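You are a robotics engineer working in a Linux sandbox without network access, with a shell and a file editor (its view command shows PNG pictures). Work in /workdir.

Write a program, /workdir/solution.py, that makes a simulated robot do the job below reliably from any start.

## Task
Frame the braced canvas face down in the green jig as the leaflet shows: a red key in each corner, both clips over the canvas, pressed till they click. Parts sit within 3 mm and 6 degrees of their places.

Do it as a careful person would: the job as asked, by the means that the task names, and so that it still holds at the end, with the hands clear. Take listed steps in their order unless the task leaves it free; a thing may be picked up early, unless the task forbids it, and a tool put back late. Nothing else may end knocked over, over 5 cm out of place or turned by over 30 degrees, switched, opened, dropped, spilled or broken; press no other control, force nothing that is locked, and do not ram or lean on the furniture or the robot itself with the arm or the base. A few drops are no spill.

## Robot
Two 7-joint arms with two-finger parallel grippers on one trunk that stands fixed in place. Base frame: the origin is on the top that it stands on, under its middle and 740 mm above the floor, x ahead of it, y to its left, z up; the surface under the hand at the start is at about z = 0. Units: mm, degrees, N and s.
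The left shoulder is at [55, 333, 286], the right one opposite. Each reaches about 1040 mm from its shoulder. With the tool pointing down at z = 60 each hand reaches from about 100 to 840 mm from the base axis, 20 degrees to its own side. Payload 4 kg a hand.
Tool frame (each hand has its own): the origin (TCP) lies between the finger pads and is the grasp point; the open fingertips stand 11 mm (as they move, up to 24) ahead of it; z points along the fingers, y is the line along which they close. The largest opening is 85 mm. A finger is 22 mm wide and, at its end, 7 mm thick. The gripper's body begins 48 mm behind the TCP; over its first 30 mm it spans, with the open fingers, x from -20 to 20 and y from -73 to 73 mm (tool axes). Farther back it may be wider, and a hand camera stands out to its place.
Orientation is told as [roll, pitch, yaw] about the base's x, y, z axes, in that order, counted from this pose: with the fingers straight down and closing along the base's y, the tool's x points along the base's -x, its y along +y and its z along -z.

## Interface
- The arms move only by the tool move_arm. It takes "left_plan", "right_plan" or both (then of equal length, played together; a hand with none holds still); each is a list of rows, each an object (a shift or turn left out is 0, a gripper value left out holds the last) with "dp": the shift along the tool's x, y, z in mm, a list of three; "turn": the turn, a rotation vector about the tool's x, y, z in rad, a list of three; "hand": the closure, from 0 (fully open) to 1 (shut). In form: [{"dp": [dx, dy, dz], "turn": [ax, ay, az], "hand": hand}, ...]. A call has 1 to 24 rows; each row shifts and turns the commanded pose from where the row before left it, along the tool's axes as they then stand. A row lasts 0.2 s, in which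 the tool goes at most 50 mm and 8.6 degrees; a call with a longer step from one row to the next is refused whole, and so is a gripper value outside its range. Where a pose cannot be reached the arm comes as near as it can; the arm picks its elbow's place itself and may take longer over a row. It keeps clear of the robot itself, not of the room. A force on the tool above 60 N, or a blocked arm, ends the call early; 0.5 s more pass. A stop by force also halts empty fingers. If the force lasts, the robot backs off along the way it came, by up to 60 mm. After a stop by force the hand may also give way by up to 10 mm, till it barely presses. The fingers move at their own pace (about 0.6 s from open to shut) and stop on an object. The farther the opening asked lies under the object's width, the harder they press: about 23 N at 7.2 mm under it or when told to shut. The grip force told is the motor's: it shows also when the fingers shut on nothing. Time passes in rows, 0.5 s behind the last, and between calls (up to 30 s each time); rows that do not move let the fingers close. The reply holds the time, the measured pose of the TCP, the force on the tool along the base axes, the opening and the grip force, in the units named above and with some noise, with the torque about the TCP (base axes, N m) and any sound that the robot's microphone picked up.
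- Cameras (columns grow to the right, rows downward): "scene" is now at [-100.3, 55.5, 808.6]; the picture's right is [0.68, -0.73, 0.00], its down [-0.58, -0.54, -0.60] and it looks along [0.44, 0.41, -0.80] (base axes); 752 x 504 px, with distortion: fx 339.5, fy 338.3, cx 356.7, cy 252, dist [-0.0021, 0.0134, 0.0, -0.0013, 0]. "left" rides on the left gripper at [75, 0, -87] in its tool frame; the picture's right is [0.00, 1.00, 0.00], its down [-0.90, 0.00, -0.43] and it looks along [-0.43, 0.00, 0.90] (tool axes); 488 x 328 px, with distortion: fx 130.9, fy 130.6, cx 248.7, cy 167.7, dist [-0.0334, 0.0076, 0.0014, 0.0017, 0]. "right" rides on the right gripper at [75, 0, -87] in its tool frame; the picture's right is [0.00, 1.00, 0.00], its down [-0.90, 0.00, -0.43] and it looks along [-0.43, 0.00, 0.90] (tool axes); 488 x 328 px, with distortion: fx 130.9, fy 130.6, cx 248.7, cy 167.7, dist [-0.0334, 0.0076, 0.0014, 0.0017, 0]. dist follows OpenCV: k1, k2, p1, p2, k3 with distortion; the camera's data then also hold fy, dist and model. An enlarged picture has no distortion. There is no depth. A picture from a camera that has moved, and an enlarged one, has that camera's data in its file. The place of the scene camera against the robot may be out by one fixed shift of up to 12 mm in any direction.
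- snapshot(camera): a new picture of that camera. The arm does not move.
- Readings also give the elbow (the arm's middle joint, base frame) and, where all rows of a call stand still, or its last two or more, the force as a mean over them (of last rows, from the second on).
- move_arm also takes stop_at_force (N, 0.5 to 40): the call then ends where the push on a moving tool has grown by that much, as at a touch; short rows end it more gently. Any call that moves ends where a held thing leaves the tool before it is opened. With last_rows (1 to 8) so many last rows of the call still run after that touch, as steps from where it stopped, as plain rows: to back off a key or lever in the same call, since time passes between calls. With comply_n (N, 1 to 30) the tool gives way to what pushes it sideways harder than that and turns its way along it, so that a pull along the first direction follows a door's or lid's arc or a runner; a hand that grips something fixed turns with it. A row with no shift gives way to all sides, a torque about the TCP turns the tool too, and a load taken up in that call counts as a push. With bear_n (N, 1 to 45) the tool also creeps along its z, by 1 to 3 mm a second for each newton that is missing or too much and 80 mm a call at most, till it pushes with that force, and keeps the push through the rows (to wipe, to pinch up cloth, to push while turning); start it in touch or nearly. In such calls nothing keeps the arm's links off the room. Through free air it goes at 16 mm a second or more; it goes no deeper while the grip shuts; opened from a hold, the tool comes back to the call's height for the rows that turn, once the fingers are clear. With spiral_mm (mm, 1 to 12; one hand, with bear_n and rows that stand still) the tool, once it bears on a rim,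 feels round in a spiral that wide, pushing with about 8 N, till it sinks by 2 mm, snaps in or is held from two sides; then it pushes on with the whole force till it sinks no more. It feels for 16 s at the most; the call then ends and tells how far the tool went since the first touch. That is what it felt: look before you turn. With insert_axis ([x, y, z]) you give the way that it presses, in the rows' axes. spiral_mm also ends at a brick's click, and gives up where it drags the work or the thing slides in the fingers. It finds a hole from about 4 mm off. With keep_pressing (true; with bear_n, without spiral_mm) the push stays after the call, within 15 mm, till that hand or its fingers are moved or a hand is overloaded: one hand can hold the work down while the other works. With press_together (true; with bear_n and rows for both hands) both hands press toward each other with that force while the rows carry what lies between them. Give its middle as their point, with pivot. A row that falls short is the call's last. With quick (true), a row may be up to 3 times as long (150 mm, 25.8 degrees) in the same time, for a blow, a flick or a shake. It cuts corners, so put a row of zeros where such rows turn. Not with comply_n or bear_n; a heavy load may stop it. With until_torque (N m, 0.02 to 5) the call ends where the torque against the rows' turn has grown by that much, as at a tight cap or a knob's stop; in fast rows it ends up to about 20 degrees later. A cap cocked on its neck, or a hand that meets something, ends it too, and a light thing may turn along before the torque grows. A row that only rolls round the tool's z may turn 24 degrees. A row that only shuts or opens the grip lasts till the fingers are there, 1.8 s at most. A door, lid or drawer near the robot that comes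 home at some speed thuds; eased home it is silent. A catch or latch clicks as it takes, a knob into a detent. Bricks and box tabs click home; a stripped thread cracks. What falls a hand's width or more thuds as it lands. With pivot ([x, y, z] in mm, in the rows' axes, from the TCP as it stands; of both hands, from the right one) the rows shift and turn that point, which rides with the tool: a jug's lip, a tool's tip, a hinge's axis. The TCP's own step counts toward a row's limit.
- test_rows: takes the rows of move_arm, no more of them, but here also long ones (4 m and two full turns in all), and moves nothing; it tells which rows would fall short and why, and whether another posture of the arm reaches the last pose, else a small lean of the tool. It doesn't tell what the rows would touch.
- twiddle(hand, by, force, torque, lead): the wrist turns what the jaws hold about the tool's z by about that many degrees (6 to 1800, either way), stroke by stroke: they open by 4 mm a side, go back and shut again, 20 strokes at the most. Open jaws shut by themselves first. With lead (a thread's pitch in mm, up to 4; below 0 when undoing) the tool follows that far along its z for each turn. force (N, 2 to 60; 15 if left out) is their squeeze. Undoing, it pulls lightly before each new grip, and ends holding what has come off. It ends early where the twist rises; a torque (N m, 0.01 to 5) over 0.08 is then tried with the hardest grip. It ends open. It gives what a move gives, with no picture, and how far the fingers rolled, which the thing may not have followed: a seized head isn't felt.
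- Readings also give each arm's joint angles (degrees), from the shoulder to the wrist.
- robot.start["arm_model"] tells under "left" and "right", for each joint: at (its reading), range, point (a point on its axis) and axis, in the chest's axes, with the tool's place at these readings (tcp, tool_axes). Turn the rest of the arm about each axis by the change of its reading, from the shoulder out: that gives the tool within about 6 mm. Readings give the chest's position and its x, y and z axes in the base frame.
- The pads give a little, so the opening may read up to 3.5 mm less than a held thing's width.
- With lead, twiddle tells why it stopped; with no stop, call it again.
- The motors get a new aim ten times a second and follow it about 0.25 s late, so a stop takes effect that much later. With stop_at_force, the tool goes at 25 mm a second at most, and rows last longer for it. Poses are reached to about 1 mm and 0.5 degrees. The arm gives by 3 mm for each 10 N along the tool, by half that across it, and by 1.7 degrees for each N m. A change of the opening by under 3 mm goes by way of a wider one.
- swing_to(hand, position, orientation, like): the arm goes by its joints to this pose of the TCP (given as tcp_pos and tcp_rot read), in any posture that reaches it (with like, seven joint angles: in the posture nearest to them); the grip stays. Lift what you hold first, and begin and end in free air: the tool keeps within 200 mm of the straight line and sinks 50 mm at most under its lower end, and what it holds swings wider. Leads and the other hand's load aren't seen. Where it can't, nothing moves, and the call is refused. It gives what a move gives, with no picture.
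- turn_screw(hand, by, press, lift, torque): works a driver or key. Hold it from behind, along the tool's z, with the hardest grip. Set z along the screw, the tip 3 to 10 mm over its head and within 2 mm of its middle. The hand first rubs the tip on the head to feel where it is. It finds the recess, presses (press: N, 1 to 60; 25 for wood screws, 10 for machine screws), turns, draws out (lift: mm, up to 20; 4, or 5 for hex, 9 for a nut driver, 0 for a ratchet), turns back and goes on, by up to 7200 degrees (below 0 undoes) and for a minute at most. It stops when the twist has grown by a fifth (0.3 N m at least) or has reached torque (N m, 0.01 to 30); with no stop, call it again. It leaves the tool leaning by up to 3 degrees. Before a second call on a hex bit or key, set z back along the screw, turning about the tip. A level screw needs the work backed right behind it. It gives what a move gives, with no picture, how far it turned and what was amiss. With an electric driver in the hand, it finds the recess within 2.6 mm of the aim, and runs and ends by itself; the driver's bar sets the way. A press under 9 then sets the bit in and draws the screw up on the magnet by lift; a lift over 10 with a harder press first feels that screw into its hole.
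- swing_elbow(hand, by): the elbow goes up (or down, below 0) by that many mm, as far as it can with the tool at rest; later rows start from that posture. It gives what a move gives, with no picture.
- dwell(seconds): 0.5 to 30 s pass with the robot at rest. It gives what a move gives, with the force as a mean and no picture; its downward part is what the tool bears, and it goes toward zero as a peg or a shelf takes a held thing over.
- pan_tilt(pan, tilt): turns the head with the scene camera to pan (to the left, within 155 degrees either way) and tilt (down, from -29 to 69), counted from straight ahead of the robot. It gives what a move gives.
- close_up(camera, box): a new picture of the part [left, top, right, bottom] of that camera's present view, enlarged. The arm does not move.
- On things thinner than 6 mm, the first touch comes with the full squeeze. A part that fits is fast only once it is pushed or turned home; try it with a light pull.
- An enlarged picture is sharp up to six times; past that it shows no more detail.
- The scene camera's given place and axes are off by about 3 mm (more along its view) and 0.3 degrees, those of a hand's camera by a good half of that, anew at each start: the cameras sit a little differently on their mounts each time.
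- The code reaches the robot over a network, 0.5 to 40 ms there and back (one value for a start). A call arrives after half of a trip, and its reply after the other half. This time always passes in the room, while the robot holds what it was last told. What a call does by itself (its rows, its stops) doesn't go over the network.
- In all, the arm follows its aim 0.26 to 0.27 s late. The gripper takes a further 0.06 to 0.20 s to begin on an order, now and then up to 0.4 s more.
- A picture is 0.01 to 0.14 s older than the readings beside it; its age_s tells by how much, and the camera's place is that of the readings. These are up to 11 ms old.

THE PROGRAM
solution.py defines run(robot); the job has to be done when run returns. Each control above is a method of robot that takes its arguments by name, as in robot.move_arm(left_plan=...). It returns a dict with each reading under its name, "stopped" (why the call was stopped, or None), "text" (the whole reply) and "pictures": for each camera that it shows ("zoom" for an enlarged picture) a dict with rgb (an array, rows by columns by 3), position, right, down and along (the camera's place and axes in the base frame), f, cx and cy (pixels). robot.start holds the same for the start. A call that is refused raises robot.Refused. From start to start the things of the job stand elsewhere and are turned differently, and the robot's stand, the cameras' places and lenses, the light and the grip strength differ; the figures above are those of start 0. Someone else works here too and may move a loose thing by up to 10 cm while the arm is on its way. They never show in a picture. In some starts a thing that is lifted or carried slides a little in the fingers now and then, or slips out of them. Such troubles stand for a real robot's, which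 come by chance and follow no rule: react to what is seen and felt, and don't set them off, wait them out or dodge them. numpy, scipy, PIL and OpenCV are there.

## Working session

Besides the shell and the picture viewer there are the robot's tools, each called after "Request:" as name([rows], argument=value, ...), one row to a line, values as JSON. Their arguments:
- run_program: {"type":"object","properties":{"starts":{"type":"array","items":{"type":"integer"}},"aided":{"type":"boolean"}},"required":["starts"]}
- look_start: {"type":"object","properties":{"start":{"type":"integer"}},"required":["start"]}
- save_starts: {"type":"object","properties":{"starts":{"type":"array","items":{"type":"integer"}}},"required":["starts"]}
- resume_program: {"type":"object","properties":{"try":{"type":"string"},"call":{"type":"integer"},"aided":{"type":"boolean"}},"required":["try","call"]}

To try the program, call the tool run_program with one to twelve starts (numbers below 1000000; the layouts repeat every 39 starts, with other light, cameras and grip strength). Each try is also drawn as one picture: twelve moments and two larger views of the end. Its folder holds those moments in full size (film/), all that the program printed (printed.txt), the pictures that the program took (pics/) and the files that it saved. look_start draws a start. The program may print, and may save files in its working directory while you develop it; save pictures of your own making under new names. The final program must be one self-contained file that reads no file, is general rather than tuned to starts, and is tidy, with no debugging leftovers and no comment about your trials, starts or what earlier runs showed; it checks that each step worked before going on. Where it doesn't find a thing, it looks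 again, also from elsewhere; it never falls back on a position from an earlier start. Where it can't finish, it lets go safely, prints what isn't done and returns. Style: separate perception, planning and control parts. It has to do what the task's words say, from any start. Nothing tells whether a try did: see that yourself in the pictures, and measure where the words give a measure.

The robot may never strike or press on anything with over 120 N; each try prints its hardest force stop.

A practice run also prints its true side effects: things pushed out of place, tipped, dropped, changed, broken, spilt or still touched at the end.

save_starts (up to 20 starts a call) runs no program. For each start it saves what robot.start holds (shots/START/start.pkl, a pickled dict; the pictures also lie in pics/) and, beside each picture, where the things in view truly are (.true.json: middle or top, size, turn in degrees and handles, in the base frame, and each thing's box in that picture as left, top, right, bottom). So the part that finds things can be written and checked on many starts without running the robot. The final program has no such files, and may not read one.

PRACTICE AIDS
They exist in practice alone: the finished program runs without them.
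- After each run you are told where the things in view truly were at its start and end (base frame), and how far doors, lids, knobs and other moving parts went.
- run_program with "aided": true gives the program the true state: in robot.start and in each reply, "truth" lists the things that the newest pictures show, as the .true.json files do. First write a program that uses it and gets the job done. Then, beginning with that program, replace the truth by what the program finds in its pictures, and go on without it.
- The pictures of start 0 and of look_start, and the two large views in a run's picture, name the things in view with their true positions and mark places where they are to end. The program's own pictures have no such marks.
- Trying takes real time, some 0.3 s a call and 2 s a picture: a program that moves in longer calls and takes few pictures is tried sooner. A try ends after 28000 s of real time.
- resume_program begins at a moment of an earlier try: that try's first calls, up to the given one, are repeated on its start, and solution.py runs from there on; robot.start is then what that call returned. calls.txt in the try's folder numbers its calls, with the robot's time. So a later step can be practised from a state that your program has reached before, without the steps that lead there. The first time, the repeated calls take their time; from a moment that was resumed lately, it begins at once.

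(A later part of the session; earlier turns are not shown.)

```bash
cd /workdir; ls -la . src tools runs; wc -l src/* tools/*
```

```text
.:
total 48
drwxr-xr-x  9 agent agent 4096 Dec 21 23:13 .
drwxr-xr-x 22 root  root  4096 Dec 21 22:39 ..
drwxr-xr-x  2 agent agent 4096 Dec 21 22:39 pics
drwxr-xr-x  9 agent agent 4096 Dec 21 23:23 runs
drwxr-xr-x 22 agent agent 4096 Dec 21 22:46 shots
-rw-r--r--  1 agent agent 7868 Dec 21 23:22 solution.py
drwxr-xr-x  2 agent agent 4096 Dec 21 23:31 src
drwxr-xr-x  3 agent agent 4096 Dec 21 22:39 start0
drwxr-xr-x  2 agent agent 4096 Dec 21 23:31 tools
drwxr-xr-x  2 agent agent 4096 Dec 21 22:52 view

runs:
total 36
drwxr-xr-x 9 agent agent 4096 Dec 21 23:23 .
drwxr-xr-x 9 agent agent 4096 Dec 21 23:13 ..
drwxr-xr-x 3 agent agent 4096 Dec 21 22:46 002_start1
drwxr-xr-x 4 agent agent 4096 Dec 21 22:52 003_start1
drwxr-xr-x 4 agent agent 4096 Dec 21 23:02 004_start1
drwxr-xr-x 4 agent agent 4096 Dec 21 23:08 005_start1
drwxr-xr-x 4 agent agent 4096 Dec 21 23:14 006_start3
drwxr-xr-x 4 agent agent 4096 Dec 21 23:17 007_start3
drwxr-xr-x 4 agent agent 4096 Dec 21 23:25 008_start3

src:
total 36
drwxr-xr-x 2 agent agent  4096 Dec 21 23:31 .
drwxr-xr-x 9 agent agent  4096 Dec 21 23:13 ..
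-rw-r--r-- 1 agent agent  5848 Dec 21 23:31 00_head.py
-rw-r--r-- 1 agent agent  6560 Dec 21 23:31 10_models.py
-rw-r--r-- 1 agent agent 11581 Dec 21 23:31 20_fit.py

tools:
total 32
drwxr-xr-x 2 agent agent 4096 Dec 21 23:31 .
drwxr-xr-x 9 agent agent 4096 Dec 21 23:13 ..
-rw-r--r-- 1 agent agent 2447 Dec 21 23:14 base.py
-rw-r--r-- 1 agent agent 1010 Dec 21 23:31 dev.py
-rw-r--r-- 1 agent agent 3710 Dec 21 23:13 kin.py
-rw-r--r-- 1 agent agent  644 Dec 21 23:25 logmont.py
-rw-r--r-- 1 agent agent  598 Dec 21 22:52 mont.py
-rw-r--r-- 1 agent agent 1490 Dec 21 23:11 vis.py
  181 src/00_head.py
  148 src/10_models.py
  242 src/20_fit.py
   52 tools/base.py
   18 tools/dev.py
   59 tools/kin.py
    9 tools/logmont.py
   11 tools/mont.py
   28 tools/vis.py
  748 total
```

```bash
cd /workdir; cat src/00_head.py src/10_models.py
```

```text
"""Frames the braced canvas in the green jig, in the order of the leaflet.

Layout of this file: geometry, part models, perception, planning, control, the job.
Lengths are in mm and angles in radians; a pose is a 4 x 4 matrix.
"""
import itertools
import re
from dataclasses import dataclass, field

import cv2
import numpy as np
from scipy import fft, ndimage
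from scipy.spatial import ConvexHull
from scipy.spatial.transform import Rotation

DEG = np.pi / 180
UP = np.array([0.0, 0.0, 1.0])


class Trouble(Exception):
    """A step did not work out; the message tells why."""


# ======================================================================================
# Geometry
# ======================================================================================

def rigid(shift=(0, 0, 0), turn=(0, 0, 0)):
    """The pose with this shift and this rotation vector."""
    pose = np.eye(4)
    pose[:3, :3] = Rotation.from_rotvec(turn).as_matrix()
    pose[:3, 3] = shift
    return pose


def flat(x, y, z=0.0, yaw=0.0):
    """A level pose."""
    return rigid((x, y, z), (0, 0, yaw))


def shifted(pose, by):
    """The pose moved along the base axes."""
    return rigid(by) @ pose


def inverse(pose):
    return np.linalg.inv(pose)


def apply(pose, points):
    return np.asarray(points, float) @ pose[:3, :3].T + pose[:3, 3]


def place_of(pose):
    return pose[:3, 3]


def yaw_of(pose):
    return np.arctan2(pose[1, 0], pose[0, 0])


def turn_of(pose):
    return Rotation.from_matrix(pose[:3, :3]).as_rotvec()


def levelled(pose, z):
    return flat(pose[0, 3], pose[1, 3], z, yaw_of(pose))


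def gap_between(a, b):
    """Distance and angle between two poses."""
    return norm(place_of(a) - place_of(b)), norm(turn_of(inverse(a) @ b))


def norm(vectors):
    return np.linalg.norm(vectors, axis=-1)


def unit(vectors):
    return vectors / np.maximum(norm(vectors), 1e-9)[..., None]


def wrap(angle):
    return (angle + np.pi) % (2 * np.pi) - np.pi


def at_height(outline, z):
    return np.c_[outline, np.full(len(outline), float(z))]


def rectangle(x0, x1, y0, y1):
    x0, x1 = sorted((x0, x1))
    y0, y1 = sorted((y0, y1))
    return np.array([(x0, y0), (x1, y0), (x1, y1), (x0, y1)], float)


def circle(radius, x=0.0, y=0.0, corners=24):
    angles = np.arange(corners) * 2 * np.pi / corners
    return np.c_[x + radius * np.cos(angles), y + radius * np.sin(angles)]


def inset(outline, by):
    """An anticlockwise outline with each side moved inward."""
    along = unit(np.roll(outline, -1, 0) - outline)
    inward = np.c_[-along[:, 1], along[:, 0]]
    before = np.roll(inward, 1, 0)
    return outline + by * (inward + before) / (1 + (inward * before).sum(1))[:, None]


def prism(outline, z0, z1):
    return np.vstack([at_height(outline, z0), at_height(outline, z1)])


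class Solid:
    """A convex body, kept as the planes that bound it."""

    def __init__(self, corners, planes=None):
        self.corners = np.asarray(corners, float)
        if planes is None:
            planes = np.unique(ConvexHull(self.corners).equations.round(5), axis=0)
        self.planes = planes

    def moved(self, pose):
        return Solid(apply(pose, self.corners), self.planes @ inverse(pose))

    def grown(self, by):
        return Solid(self.corners, self.planes - [0, 0, 0, by])

    def distance(self, points):
        """A lower bound of the distance to the points; below 0 inside."""
        return (points @ self.planes[:, :3].T + self.planes[:, 3]).max(-1)

    def hides(self, points, eye):
        """Whether the body stands between each point and the eye."""
        start = points @ self.planes[:, :3].T + self.planes[:, 3]
        rate = (self.planes[:, :3] @ eye + self.planes[:, 3]) - start
        rate = np.where(np.abs(rate) < 1e-9, 1e-9, rate)
        crossing = -start / rate
        enter = np.where(rate < 0, crossing, 0).max(1)
        leave = np.where(rate > 0, crossing, 1).min(1)
        return np.maximum(enter, 0) < np.minimum(leave, 1)


class Shape:
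    """What a camera sees of a thing (edges) and what it takes up (solids)."""

    def __init__(self, cue):
        self.cue = cue                      # the colour measure in which its edges show
        self.edges = np.zeros((0, 4, 3))    # two ends and the normals of the two faces
        self.sharp = np.zeros(0, bool)      # shows also where it is no part of the silhouette
        self.solids = []

    def add_edges(self, a, b, normal_a, normal_b, sharp):
        rows = np.stack(np.broadcast_arrays(a, b, normal_a, normal_b), 1)
        self.edges = np.concatenate([self.edges, rows])
        self.sharp = np.r_[self.sharp, np.full(len(rows), sharp)]

    def add_mark(self, outline, z, closed=True):
        """An outline on a face that looks up."""
        ring = at_height(outline, z)
        ends = (ring, np.roll(ring, -1, 0)) if closed else (ring[:-1], ring[1:])
        self.add_edges(*ends, UP, UP, True)

    def add_tower(self, levels, sharp=(), convex=True):
        """A body through (outline, height) levels, from the bottom up."""
        rings = [at_height(outline, z) for outline, z in levels]
        sides = [unit(np.cross(np.roll(low, -1, 0) - low, high - low))
                 for low, high in zip(rings, rings[1:])]
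        faces = [-UP] + sides + [UP]
        for i, ring in enumerate(rings):
            self.add_edges(ring, np.roll(ring, -1, 0), faces[i], faces[i + 1], i in sharp)
        for low, high, side in zip(rings, rings[1:], sides):
            self.add_edges(low, high, np.roll(side, 1, 0), side, False)
        if convex:
            self.solids.append(Solid(np.vstack(rings)))

    def solids_at(self, pose):
        return [solid.moved(pose) for solid in self.solids]

    def corners_at(self, pose):
        return apply(pose, np.vstack([solid.corners for solid in self.solids]))


# ======================================================================================
# Part models. Each part's origin is on its underside, with z up as it lies in the frame.
# ======================================================================================

BOARD_HALF = (147.0, 121.5)     # the jig's board; x runs along the long mouldings
BOARD_TOP = 12.0
NEST_HALF = (125.0, 99.5)       # the inner faces of its corner blocks
BLOCK_WIDTH, BLOCK_REACH, BLOCK_HEIGHT = 16.0, 40.0, 12.0
BLOCK_BEVEL = (2.0, 5.0)        # inward, downward
SCREW_X, SCREW_RADIUS = 139.0, 4.0

FRAME_HALF = (124.0, 98.5)      # half the lengths of the long and the short mouldings
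MOULDING_WIDTH, MOULDING_HEIGHT = 34.0, 22.0
LIP_WIDTH, LIP_HEIGHT = 7.0, 7.0
POCKET_ALONG = 24.0             # from the tip of a mitre to the middle of its pocket
POCKET = (11.3, 6.8, 3.8)       # reach from the mitre, half width there, half width at the mitre
POCKET_DEPTH = 12.0
PIN_Y, PIN_RADIUS, PIN_HEIGHT = 0.0, 2.5, 7.0

KEY = (11.0, 6.5, 3.5)          # half length, half width at the ends, half width at the waist
KEY_HEIGHT = 15.0
KEY_FOOT, KEY_HEAD = (1.0, 3.0), (1.0, 3.0)     # bevels: inward, along the height

CANVAS_HALF, CANVAS_HEIGHT = (88.9, 63.5), 15.0
CANVAS_BAR, BRACE_WIDTH, CLOTH = 22.0, 18.0, 1.0

CLIP_RADIUS, CLIP_HEIGHT = 8.0, 16.0
TONGUE = (31.0, 6.0, 2.0)       # reach along y, half width, thickness

QUADRANTS = ((1, 1), (-1, 1), (-1, -1), (1, -1))


def jig_shape():
    shape = Shape("green")
    (bx, by), (nx, ny) = BOARD_HALF, NEST_HALF
    board = rectangle(-bx, bx, -by, by)
    shape.add_tower([(board, 0), (board, BOARD_TOP)])
    top = BOARD_TOP + BLOCK_HEIGHT
    for sx, sy in QUADRANTS:
        across = rectangle(sx * nx, sx * (nx + BLOCK_WIDTH),
                           sy * (ny - BLOCK_REACH), sy * (ny + BLOCK_WIDTH))
        along = rectangle(sx * (nx - BLOCK_REACH), sx * nx, sy * ny, sy * (ny + BLOCK_WIDTH))
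        for block in (across, along):
            shape.add_tower([(block, BOARD_TOP), (block, top - BLOCK_BEVEL[1]),
                             (inset(block, BLOCK_BEVEL[0]), top)])
    for x in (-SCREW_X, SCREW_X):
        shape.add_mark(circle(SCREW_RADIUS, x, corners=16), BOARD_TOP + 0.3)
    return shape


def mitred(half_length, width):
    """Outline of a moulding whose outer face is at y = -MOULDING_WIDTH / 2."""
    y = -MOULDING_WIDTH / 2
    return np.array([(-half_length, y), (half_length, y),
                     (half_length - width, y + width), (width - half_length, y + width)])


def moulding_shape(half_length, with_pin):
    shape = Shape("any")
    body = mitred(half_length, MOULDING_WIDTH)
    foot = mitred(half_length, MOULDING_WIDTH + LIP_WIDTH)
    reach, wide, narrow = POCKET
    along, inward = np.array([-1, 1]) / 2 ** 0.5, np.array([-1, -1]) / 2 ** 0.5
    pocket = np.array([body[1] + (POCKET_ALONG + a) * along + b * inward
                       for a, b in ((-narrow, 0), (-wide, reach), (wide, reach), (narrow, 0))])
    end = np.vstack([body[1], pocket, body[2]])
    shape.top = np.vstack([end, end[::-1] * [-1, 1]])
    shape.add_mark(shape.top, MOULDING_HEIGHT)
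    shape.solids += [Solid(prism(body, 0, MOULDING_HEIGHT)), Solid(prism(foot, 0, LIP_HEIGHT))]
    if with_pin:
        pin = circle(PIN_RADIUS, 0, PIN_Y, corners=8)
        shape.solids.append(Solid(prism(pin, MOULDING_HEIGHT, MOULDING_HEIGHT + PIN_HEIGHT)))
    return shape


def key_shape():
    shape = Shape("red")
    a, b, c = KEY
    bow = np.array([(a, -b), (a, b), (0, c), (-a, b), (-a, -b), (0, -c)])
    levels = [(inset(bow, KEY_FOOT[0]), 0), (bow, KEY_FOOT[1]),
              (bow, KEY_HEIGHT - KEY_HEAD[1]), (inset(bow, KEY_HEAD[0]), KEY_HEIGHT)]
    shape.add_tower(levels, convex=False)
    for wing in ([0, 1, 2, 5], [2, 3, 4, 5]):
        shape.solids.append(Solid(np.vstack([at_height(o[wing], z) for o, z in levels])))
    return shape


def canvas_shape():
    shape = Shape("any")
    (cx, cy), bar, brace = CANVAS_HALF, CANVAS_BAR, BRACE_WIDTH / 2
    shape.top = rectangle(-cx, cx, -cy, cy)
    shape.add_mark(shape.top, CANVAS_HEIGHT)
    shape.add_mark(rectangle(bar - cx, cx - bar, bar - cy, cy - bar), CANVAS_HEIGHT)
    shape.solids.append(Solid(prism(shape.top, 0, CLOTH)))
    shape.solids.append(Solid(prism(rectangle(-brace, brace, -cy, cy), 0, CANVAS_HEIGHT)))
    for s in (-1, 1):
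        shape.add_mark(np.array([(s * brace, bar - cy), (s * brace, cy - bar)]), CANVAS_HEIGHT, False)
        for outline in (rectangle(s * cx, s * (cx - bar), -cy, cy),
                        rectangle(-cx, cx, s * cy, s * (cy - bar))):
            shape.solids.append(Solid(prism(outline, 0, CANVAS_HEIGHT)))
    return shape


def clip_shape():
    shape = Shape("dark")
    knob = circle(CLIP_RADIUS, corners=32)
    shape.add_tower([(knob, 0), (knob, CLIP_HEIGHT - 0.7), (inset(knob, 0.7), CLIP_HEIGHT)])
    reach, half, thickness = TONGUE
    tongue = rectangle(-half, half, 4, reach)
    shape.add_tower([(tongue, 0), (tongue, thickness)])
    return shape


JIG = jig_shape()
SHAPES = {"long moulding": moulding_shape(FRAME_HALF[0], True),
          "short moulding": moulding_shape(FRAME_HALF[1], False),
          "key": key_shape(), "canvas": canvas_shape(), "clip": clip_shape()}

# The gripper, in the tool frame.
FULL_OPENING = 85.3
PAD_HALF_WIDTH, PAD_THICKNESS, PAD_LENGTH = 11.0, 7.0, 38.0
CAMERA_PLACE = np.array([75.0, 0.0, -87.0])


def fingertip(opening):
    """How far the fingertips stand ahead of the TCP; they ride on a parallel linkage."""
    return np.sqrt(57.15 ** 2 - (opening / 2 - 4.9) ** 2) - 32.9


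def gripper_solids(opening):
    tip, inner = fingertip(opening), opening / 2
    solids = [Solid(prism(rectangle(-38, 38, -43, 43), -142, -62)),
              Solid(prism(rectangle(-20, 20, -30, 30), -62, -48))]
    for s in (-1, 1):
        def slice_at(z, half, y0, y1):
            return at_height(rectangle(-half, half, s * y0, s * y1), z)
        root = tip - PAD_LENGTH
        solids += [
            Solid(np.vstack([slice_at(z, PAD_HALF_WIDTH, inner, inner + PAD_THICKNESS)
                             for z in (root, tip)])),
            Solid(np.vstack([slice_at(z, 8, inner + 2, inner + 15) for z in (root, tip - 7)])),
            Solid(np.vstack([slice_at(root + 4, 19, inner, inner + 18),
                             slice_at(root - 18, 19, max(inner - 18, 0), inner + 34),
                             slice_at(-62, 19, 0, 66 + opening / 12),
                             slice_at(-85, 19, 0, 66 + opening / 12)]))]
    return solids
```

```bash
cd /workdir; cat src/20_fit.py tools/dev.py tools/base.py tools/kin.py
```

```text
# ======================================================================================
# Perception, part 1: pictures, and fitting a part's edges to them
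# ======================================================================================

LEVEL_MOVES = np.eye(6)[[0, 1, 5]]      # twists (shift, turn) of a thing that lies on a surface
ALL_MOVES = np.eye(6)


class View:
    """One picture with its camera (pose columns: right, down, along)."""

    def __init__(self, picture, correction=None, occluders=()):
        self.rgb = np.asarray(picture["rgb"])
        self.size = np.array(self.rgb.shape[1::-1])
        axes = np.column_stack([picture["right"], picture["down"], picture["along"]])
        self.pose = rigid(picture["position"], Rotation.from_matrix(axes).as_rotvec())
        if correction is not None:
            self.pose = correction(self.pose)
        self.focal = np.array([picture["f"], picture.get("fy", picture["f"])])
        self.centre = np.array([picture["cx"], picture["cy"]]) - PIXEL_ORIGIN
        self.dist = picture.get("dist")
        self.occluders = list(occluders)
        self._cues = {}

    @property
    def eye(self):
        return place_of(self.pose)

    def project(self, points):
        """Pixels of the points; far outside the picture for those behind the camera."""
        local = (np.asarray(points, float) - self.eye) @ self.pose[:3, :3]
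        depth = local[..., 2:]
        xy = np.where(depth > 5, local[..., :2] / np.maximum(depth, 5), 9.0).clip(-3, 3)
        if self.dist is not None:
            k1, k2, p1, p2, k3 = self.dist
            x, y = xy[..., 0], xy[..., 1]
            r2 = x * x + y * y
            radial = 1 + r2 * (k1 + r2 * (k2 + r2 * k3))
            xy = np.stack([x * radial + 2 * p1 * x * y + p2 * (r2 + 2 * x * x),
                           y * radial + p1 * (r2 + 2 * y * y) + 2 * p2 * x * y], -1)
        return xy * self.focal + self.centre

    def contains(self, pixels, border=0):
        return np.all((pixels >= border) & (pixels <= self.size - 1 - border), -1)

    def sees(self, points, border=0, others=()):
        seen = self.contains(self.project(points), border)
        for solid in itertools.chain(self.occluders, others):
            if not seen.any():
                break
            seen[seen] = ~solid.hides(points[seen], self.eye)
        return seen

    def pixels_per_mm(self, point):
        return self.focal[0] / max((point - self.eye) @ self.pose[:3, 2], 20)

    def colours(self, points):
        return sample(self.rgb.astype(np.float32), self.project(points))

    def cue(self, name):
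        if name not in self._cues:
            self._cues[name] = colour_cue(self.rgb, name)
        return self._cues[name]

    def edge_field(self, name, blur):
        key = name, round(blur, 1)
        if key not in self._cues:
            self._cues[key] = edge_field(self.cue(name), key[1])
        return self._cues[key]


PIXEL_ORIGIN = 0.5


def sample(image, pixels):
    """Bilinear values of an image at an array of (column, row)."""
    grid = np.asarray(pixels, np.float32).reshape(len(pixels), -1, 2)
    values = cv2.remap(image, grid[..., 0], grid[..., 1], cv2.INTER_LINEAR,
                       borderMode=cv2.BORDER_REPLICATE)
    return values.reshape(pixels.shape[:-1] + (-1,))


def colour_cue(rgb, name):
    """Channels, free of the overall brightness, in which a kind of edge stands out."""
    image = cv2.GaussianBlur(rgb.astype(np.float32), (0, 0), 0.6)
    r, g, b = np.moveaxis(image, -1, 0)
    grey = (r + g + b) / 3
    level = cv2.GaussianBlur(grey, (0, 0), 6) + 12
    if name == "red":
        channels = [np.maximum(r - 1.25 * g - 4, 0) / level]
    elif name == "green":
        channels = [2.5 * (g - r) / level]
    elif name == "dark":
        channels = [np.log(grey + 8), 3 * cv2.GaussianBlur(np.log((b + 8) / (r + 8)), (0, 0), 1)]
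    else:
        channels = [grey / level, 0.7 * (r - b) / level]
    return np.stack(channels, -1)


def edge_field(cue, blur):
    """At each pixel, the direction of an edge (doubled angle) times its strength from 0 to 1."""
    gx, gy = (cv2.Sobel(cue, cv2.CV_32F, *order, scale=1 / 8).reshape(cue.shape)
              for order in ((1, 0), (0, 1)))
    tensor = np.stack([(gx * gx - gy * gy).sum(-1), 2 * (gx * gy).sum(-1),
                       (gx * gx + gy * gy).sum(-1)], -1)
    tensor = cv2.GaussianBlur(tensor, (0, 0), 0.8)
    energy = tensor[..., 2]
    floor = max(6 * float(np.median(energy[::4, ::4])), 0.012 ** 2)
    scale = energy + floor + 0.5 * cv2.GaussianBlur(energy, (0, 0), 4)
    field_ = tensor[..., :2] / scale[..., None]
    return cv2.GaussianBlur(field_, (0, 0), blur) * np.sqrt(1 + blur * blur / 2)


class EdgePoints:
    """Points along the edges of a shape that one view shows."""

    def __init__(self, shape, pose, view, others=(), spacing=6.0, border=4):
        a, b, normal_a, normal_b = np.moveaxis(shape.edges, 1, 0)
        to_eye = apply(inverse(pose), view.eye) - (a + b) / 2
        front_a, front_b = (normal_a * to_eye).sum(1) > 0, (normal_b * to_eye).sum(1) > 0
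        shown = (front_a != front_b) | (shape.sharp & front_a & front_b)
        a, b = a[shown], b[shown]
        pixels = norm(b - a) * view.focal[0] / norm(to_eye[shown])
        counts = np.clip(np.round(pixels / spacing), 1, 150).astype(int)
        edge = np.repeat(np.arange(len(a)), counts)
        share = (np.arange(len(edge)) - np.repeat(np.cumsum(counts) - counts, counts) + 0.5) / counts[edge]
        local = a[edge] + share[:, None] * (b - a)[edge]
        points = apply(pose, local)
        along = view.project(points + 0.1 * unit(b - a)[edge] @ pose[:3, :3].T) - view.project(points)
        own = [solid.grown(-0.15) for solid in shape.solids_at(pose)]
        keep = view.sees(points, border, itertools.chain(own, others))
        keep &= norm(along) > 0.03 * view.pixels_per_mm(place_of(pose))
        self.view, self.local, self.points = view, local[keep], points[keep]
        self.pixels = view.project(self.points)
        self.along = unit(along[keep])
        self.across = self.along[:, ::-1] * [-1, 1]
        self.edge = np.flatnonzero(shown)[edge[keep]]

    def __len__(self):
        return len(self.points)

    def flow(self, twists, pivot):
        """Pixel motion (point, twist, 2) for each unit twist about the pivot."""
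        arm = self.points[:, None] - pivot
        step = 1e-3 * (twists[:, :3] + np.cross(twists[:, 3:], arm))
        return (self.view.project(self.points[:, None] + step) - self.pixels[:, None]) * 1e3

    def match(self, cue, reach):
        """Offset across each edge, in pixels, to the best step near it, and how clear that is."""
        offsets = np.arange(-reach - 2, reach + 2.01, 0.5)
        lines = self.pixels[:, None] + offsets[:, None] * self.across[:, None]
        image = self.view.cue(cue)
        profile = sum(sample(image, lines + t * self.along[:, None]) for t in (-2, -1, 0, 1, 2)) / 5
        slope = np.gradient(profile, 0.5, axis=1)
        strength = np.sqrt(ndimage.gaussian_filter1d((slope ** 2).sum(-1), 2.0 if cue == "dark" else 1.0, axis=1))
        is_peak = strength >= ndimage.maximum_filter1d(strength, 3, axis=1)
        is_peak[:, :2] = is_peak[:, -2:] = False
        best = np.argmax(strength * is_peak * np.exp(-0.5 * (offsets / reach) ** 2), 1).clip(1, len(offsets) - 2)
        rows = np.arange(len(best))
        before, peak, after = (strength[rows, best + i] for i in (-1, 0, 1))
        offset = offsets[best] + 0.25 * (before - after) / np.minimum(before - 2 * peak + after, -1e-9)
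        clarity = is_peak[rows, best] * peak ** 2 / (peak ** 2 + 0.015 ** 2)
        return np.where(clarity > 0, offset, 0), clarity

    def doubled_angle(self):
        nx, ny = self.across.T
        return np.c_[nx * nx - ny * ny, 2 * nx * ny]


@dataclass
class Fit:
    pose: np.ndarray
    score: float        # the share of the edges in sight that were found where the model has them
    doubt: np.ndarray   # standard deviation along each twist
    count: int          # how many edge points were in sight


def twisted(pose, twist, pivot):
    return rigid(pivot + twist[:3], twist[3:]) @ shifted(pose, -pivot)


def vote(shape, pose, views, reach, turns, others=(), steps=8):
    """The pose within reach, shifted level and turned about z, whose edges the views bear out best."""
    step = reach / steps
    axis = np.arange(-steps, steps + 1) * step
    shifts = np.stack(np.meshgrid(axis, axis), -1).reshape(-1, 2).astype(np.float32)
    best = (-np.inf, pose)
    for turn in turns:
        turned = twisted(pose, np.r_[0, 0, 0, 0, 0, turn], place_of(pose))
        total, count = np.zeros(len(shifts)), 8
        for view in views:
            scale = view.pixels_per_mm(place_of(pose))
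            blur = max(1.0, 0.5 * step * scale)
            found = EdgePoints(shape, turned, view, others, spacing=max(5, 2 * blur))
            if len(found):
                moved = found.pixels[:, None] + shifts @ found.flow(LEVEL_MOVES[:2], place_of(pose))
                values = sample(view.edge_field(shape.cue, blur), moved) * view.contains(moved)[..., None]
                total += np.einsum("nsk,nk->s", values, found.doubled_angle())
                count += len(found)
        i = np.argmax(total)
        if total[i] / count > best[0]:
            best = (total[i] / count, shifted(turned, np.r_[shifts[i], 0]))
    return best[1]


def refine(shape, pose, views, twists=LEVEL_MOVES, others=(), reach=6.0, pivot=None, slack=(5.0, 0.1)):
    """Robust least squares of the edges' offsets; `slack` is how far the pose is expected to be out."""
    pivot = place_of(pose) if pivot is None else pivot
    stiffness = (norm(twists[:, :3]) / slack[0]) ** 2 + (norm(twists[:, 3:]) / slack[1]) ** 2
    moved = np.zeros(len(twists))
    for width in (reach, 0.6 * reach, max(0.35 * reach, 2.0), 2.0, 2.0):
        sights = [EdgePoints(shape, pose, view, others) for view in views]
        sights = [sight for sight in sights if len(sight)]
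        if not sights:
            return Fit(pose, 0.0, 1 / np.sqrt(stiffness), 0)
        rates = np.vstack([np.einsum("ntk,nk->nt", s.flow(twists, pivot), s.across) for s in sights])
        offset, clarity = np.hstack([s.match(shape.cue, width) for s in sights])
        step = np.zeros(len(twists))
        for _ in range(5):
            weight = clarity / (1 + ((offset - rates @ step) / (0.4 * width)) ** 2) ** 2
            normal = rates.T @ (weight[:, None] * rates) / 4 + np.diag(stiffness)
            step = np.linalg.solve(normal, rates.T @ (weight * offset) / 4 - stiffness * moved)
        moved += step
        pose = twisted(pose, step @ twists, pivot)
    score = np.mean(clarity * (np.abs(offset - rates @ step) < 1.3))
    return Fit(pose, float(score), np.sqrt(np.diag(np.linalg.inv(normal))), len(offset))


def locate(shape, pose, views, reach, turn, others=()):
    """Where a level thing lies, given that it is within `reach` and `turn` of the pose."""
    radius = norm(shape.corners_at(np.eye(4))[:, :2]).max()
    scale = max(view.pixels_per_mm(place_of(pose)) for view in views)
    while True:
        step = max(reach / 8, 1.5 / scale)
        count = int(np.ceil(turn * radius / (2 * step)))
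        pose = vote(shape, pose, views, reach, np.linspace(-turn, turn, 2 * count + 1), others,
                    steps=max(1, round(reach / step)))
        if step * scale < 3.5:
            return refine(shape, pose, views, others=others)
        reach, turn = 2.5 * step, min(turn, 4 * step / radius)
import glob, pickle, json, time, sys
for f in sorted(glob.glob('/workdir/src/*.py')):
    exec(compile(open(f).read(), f, 'exec'))
np.set_printoptions(suppress=True,precision=2,linewidth=200)
def overlay(view, items, sc=2, gain=1.0):
    im=np.clip(view.rgb[:,:,::-1]*gain,0,255).astype(np.uint8)
    im=cv2.resize(im,None,fx=sc,fy=sc,interpolation=cv2.INTER_CUBIC)
    for shape,pose in items:
        e=EdgePoints(shape,pose,view,spacing=5)
        for p in e.pixels: cv2.circle(im,tuple(np.round((p+0.5)*sc-0.5).astype(int).tolist()),0 if sc<2 else 1,(255,255,0),-1)
    return im
def sheet(ims,cols,name='view/a.png'):
    h=max(i.shape[0] for i in ims); w=max(i.shape[1] for i in ims)
    ims=[cv2.copyMakeBorder(i,0,h-i.shape[0],0,w-i.shape[1],cv2.BORDER_CONSTANT) for i in ims]
    while len(ims)%cols: ims.append(ims[0]*0)
    cv2.imwrite('/workdir/'+name,np.vstack([np.hstack(ims[i:i+cols]) for i in range(0,len(ims),cols)]))
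def tool_of(e):
    T=np.eye(4); T[:3,:3]=e['R']; T[:3,3]=e['p']; return T
import time
import numpy as np
from scipy.spatial.transform import Rotation as Rot
R0=np.diag([-1.,1,-1])
def rpy2R(r): return Rot.from_euler('xyz',r,degrees=True).as_matrix()@R0
def R2rpy(R): return Rot.from_matrix(R@R0.T).as_euler('xyz',degrees=True)
class Arm:
    def __init__(s,robot,side):
        s.robot,s.side=robot,side; s.last=robot.start
    @property
    def p(s): return np.array(s.last[s.side+'_tcp_pos'],float)
    @property
    def R(s): return rpy2R(s.last[s.side+'_tcp_rot'])
    def rows(s,p,R,step=45,ang=8,hand=None):
        p0,Ra=s.p,s.R
        rv=Rot.from_matrix(Ra.T@R).as_rotvec()
        n=int(max(1,np.ceil(np.linalg.norm(p-p0)/step),np.ceil(np.degrees(np.linalg.norm(rv))/ang)))
        out=[]
        for i in range(n):
            Ri=Ra@Rot.from_rotvec(rv*i/n).as_matrix()
            r={'dp':(Ri.T@(p-p0)/n).tolist(),'turn':(rv/n).tolist()}
            if hand is not None: r['hand']=hand
            out.append(r)
        return out
    def call(s,rows,**k):
        t=time.time()
        s.last=s.robot.move_arm(**{s.side+'_plan':rows},**k)
        s.dt=time.time()-t
        return s.last
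    def go(s,p,rpy,hand=None,step=45,**k):
        rows=s.rows(np.array(p,float),rpy2R(rpy),step=step,hand=hand)
        while rows:
            s.call(rows[:24],**k); rows=rows[24:]
        l=s.last; d=s.side
        print('go',np.round(p,1),np.round(rpy,1),'->',l[d+'_tcp_pos'],l[d+'_tcp_rot'],'F',l[d+'_contact_force'],'w',l[d+'_grip_width'],'q',l[d+'_joint angles'],'t',l['time'],'real %.1f'%s.dt,l['stopped'],list(l['pictures']))
        return l
def project(pic,P):
    d=np.array(P,float)-pic['position']
    z=d@pic['along']; x=d@pic['right']/z; y=d@pic['down']/z
    if 'dist' in pic:
        k1,k2,p1,p2,k3=pic['dist']; r2=x*x+y*y; f=1+k1*r2+k2*r2**2+k3*r2**3
        x,y=x*f+2*p1*x*y+p2*(r2+2*x*x), y*f+p1*(r2+2*y*y)+2*p2*x*y
    return np.array([pic['cx']+pic['f']*x,pic['cy']+pic.get('fy',pic['f'])*y])
def campic(arm):
    R=arm.R
    return dict(position=arm.p+R@[75,0,-87],right=R@[0,1,0],down=R@[-.9024,0,-.431],along=R@[-.431,0,.9024],f=130.9,cx=248.7,cy=167.7)
def zoom(arm,P,mag=6):
    u,v=project(campic(arm),P); w,h=244/mag,164/mag
    u=np.clip(u,w,488-w-.01); v=np.clip(v,h,328-h-.01); t=time.time()
    r=arm.robot.close_up(camera=arm.side,box=[u-w,v-h,u+w,v+h])
    print('zoom',np.round(P,1),mag,'real %.1f'%(time.time()-t),r['text'][:80].replace('\n',' / '))
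    return r['pictures']['zoom']
def rot_y(a):
    c,s,o,z=np.cos(a),np.sin(a),np.ones_like(a),np.zeros_like(a)
    return np.stack([c,z,s,z,o,z,-s,z,c],-1).reshape(np.shape(a)+(3,3))
def rot_z(a):
    c,s,o,z=np.cos(a),np.sin(a),np.ones_like(a),np.zeros_like(a)
    return np.stack([c,-s,z,s,c,z,z,z,o],-1).reshape(np.shape(a)+(3,3))
def wrap(a): return (a+np.pi)%(2*np.pi)-np.pi
class Kin:
    def __init__(s,start,side):
        m=start['arm_model'][side]; R=np.eye(3); t=np.zeros(3); P=[];A=[]
        for a,p,d in zip(m['axis'],m['point'],-np.radians(m['at'])):
            a=np.array(a)/np.linalg.norm(a); p=np.array(p); P.append(R@p+t); A.append(R@a)
            Ri=Rot.from_rotvec(a*d).as_matrix(); t=R@(p-Ri@p)+t; R=R@Ri
        c=np.array(start['chest position']); s.P=np.array(P)+c; s.sign=np.round(np.array(A).sum(1))
        s.tcp=R@m['tcp']+t+c; s.R=np.round(R@np.array(m['tool_axes']).T); s.lim=np.radians(m['range'])
        s.S=np.r_[s.P[0,:2],s.P[1,2]]; s.lu=s.P[3,2]-s.P[1,2]; s.lf=s.P[5,2]-s.P[3,2]; s.lt=s.tcp[2]-s.P[5,2]
    def fk(s,q):
        q=np.atleast_2d(q); R=np.tile(np.eye(3),(len(q),1,1)); p=np.tile(s.P[0],(len(q),1)); pts=[];axs=[]
        nxt=np.vstack([s.P[1:],s.tcp])
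        for j in range(7):
            pts.append(p); axs.append(R[:,:,1 if j%2 else 2]*s.sign[j])
            R=R@(rot_y if j%2 else rot_z)(q[:,j]*s.sign[j]); p=p+R@(nxt[j]-s.P[j])
        return p,R@s.R,np.stack(pts,1),np.stack(axs,1)
    def polish(s,q,p,R,n=4):
        for _ in range(n):
            pc,Rc,pts,axs=s.fk(q)
            J=np.concatenate([np.cross(axs,pc[:,None]-pts),axs*300],2).transpose(0,2,1)
            e=np.c_[p-pc,300*Rot.from_matrix(R@Rc.transpose(0,2,1)).as_rotvec()]
            q=q+(J.transpose(0,2,1)@np.linalg.solve(J@J.transpose(0,2,1)+4*np.eye(6),e[...,None]))[...,0]
        return q,np.linalg.norm(e,axis=1)
    def ik(s,p,R,psi):
        psi=np.radians(np.atleast_1d(psi)).astype(float)
        d=p-s.lt*R[:,2]-s.S; L=np.linalg.norm(d); n=d/L
        a4=np.arccos(np.clip((L*L-s.lu**2-s.lf**2)/(2*s.lu*s.lf),-1,1))
        h=(L*L+s.lu**2-s.lf**2)/(2*L); r=np.sqrt(max(s.lu**2-h*h,1))
        side=np.cross([0,0,1],n); side/=np.linalg.norm(side); up=np.cross(n,side)
        E=h*n+r*(np.cos(psi)[:,None]*up+np.sin(psi)[:,None]*side)
        out=[]
        for fs in (1,-1):
            a1=np.arctan2(fs*E[:,1],fs*E[:,0]); a2=fs*np.arccos(np.clip(E[:,2]/s.lu,-1,1))
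            M=rot_z(a1)@rot_y(a2); f=np.einsum('nij,ni->nj',M,d-E); a3=np.arctan2(f[:,1],f[:,0])
            M=M@rot_z(a3)@rot_y(a4+0*a3); W=M.transpose(0,2,1)@R@s.R.T
            for fw in (1,-1):
                a5=np.arctan2(fw*W[:,1,2],fw*W[:,0,2]); a6=fw*np.arccos(np.clip(W[:,2,2],-1,1)); a7=np.arctan2(fw*W[:,2,1],-fw*W[:,2,0])
                out.append(np.c_[a1,a2,a3,a4+0*a3,a5,a6,a7]*s.sign)
        q,e=s.polish(np.vstack(out),p,R); q=wrap(q)
        return q[(e<1)&np.all((q>s.lim[:,0]+.03)&(q<s.lim[:,1]-.03),1)]
def swing(arm,p,rpy,psi=0):
    if not hasattr(arm,'kin'): arm.kin=Kin(arm.robot.start,arm.side)
    q0=np.radians(arm.last[arm.side+'_joint angles'])
    Q=arm.kin.ik(np.array(p,float),rpy2R(rpy),psi+np.array([0,-8,8]))
    if not len(Q): print('no ik',p,rpy); return False
    q=Q[np.argmin(np.abs(Q-q0).sum(1))]
    t=time.time()
    try: arm.last=arm.robot.swing_to(hand=arm.side,position=list(map(float,p)),orientation=list(map(float,rpy)),like=np.degrees(q).tolist())
    except arm.robot.Refused as e: print('REFUSED',p,rpy,e); return False
    l=arm.last; d=arm.side
    print('swing',np.round(p,1),np.round(rpy,1),'->',l[d+'_tcp_pos'],l[d+'_tcp_rot'],'dq',np.round(l[d+'_joint angles']-np.degrees(q),1),'q',l[d+'_joint angles'],'t',l['time'],'real %.1f'%(time.time()-t),l['stopped'])
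    return True
```

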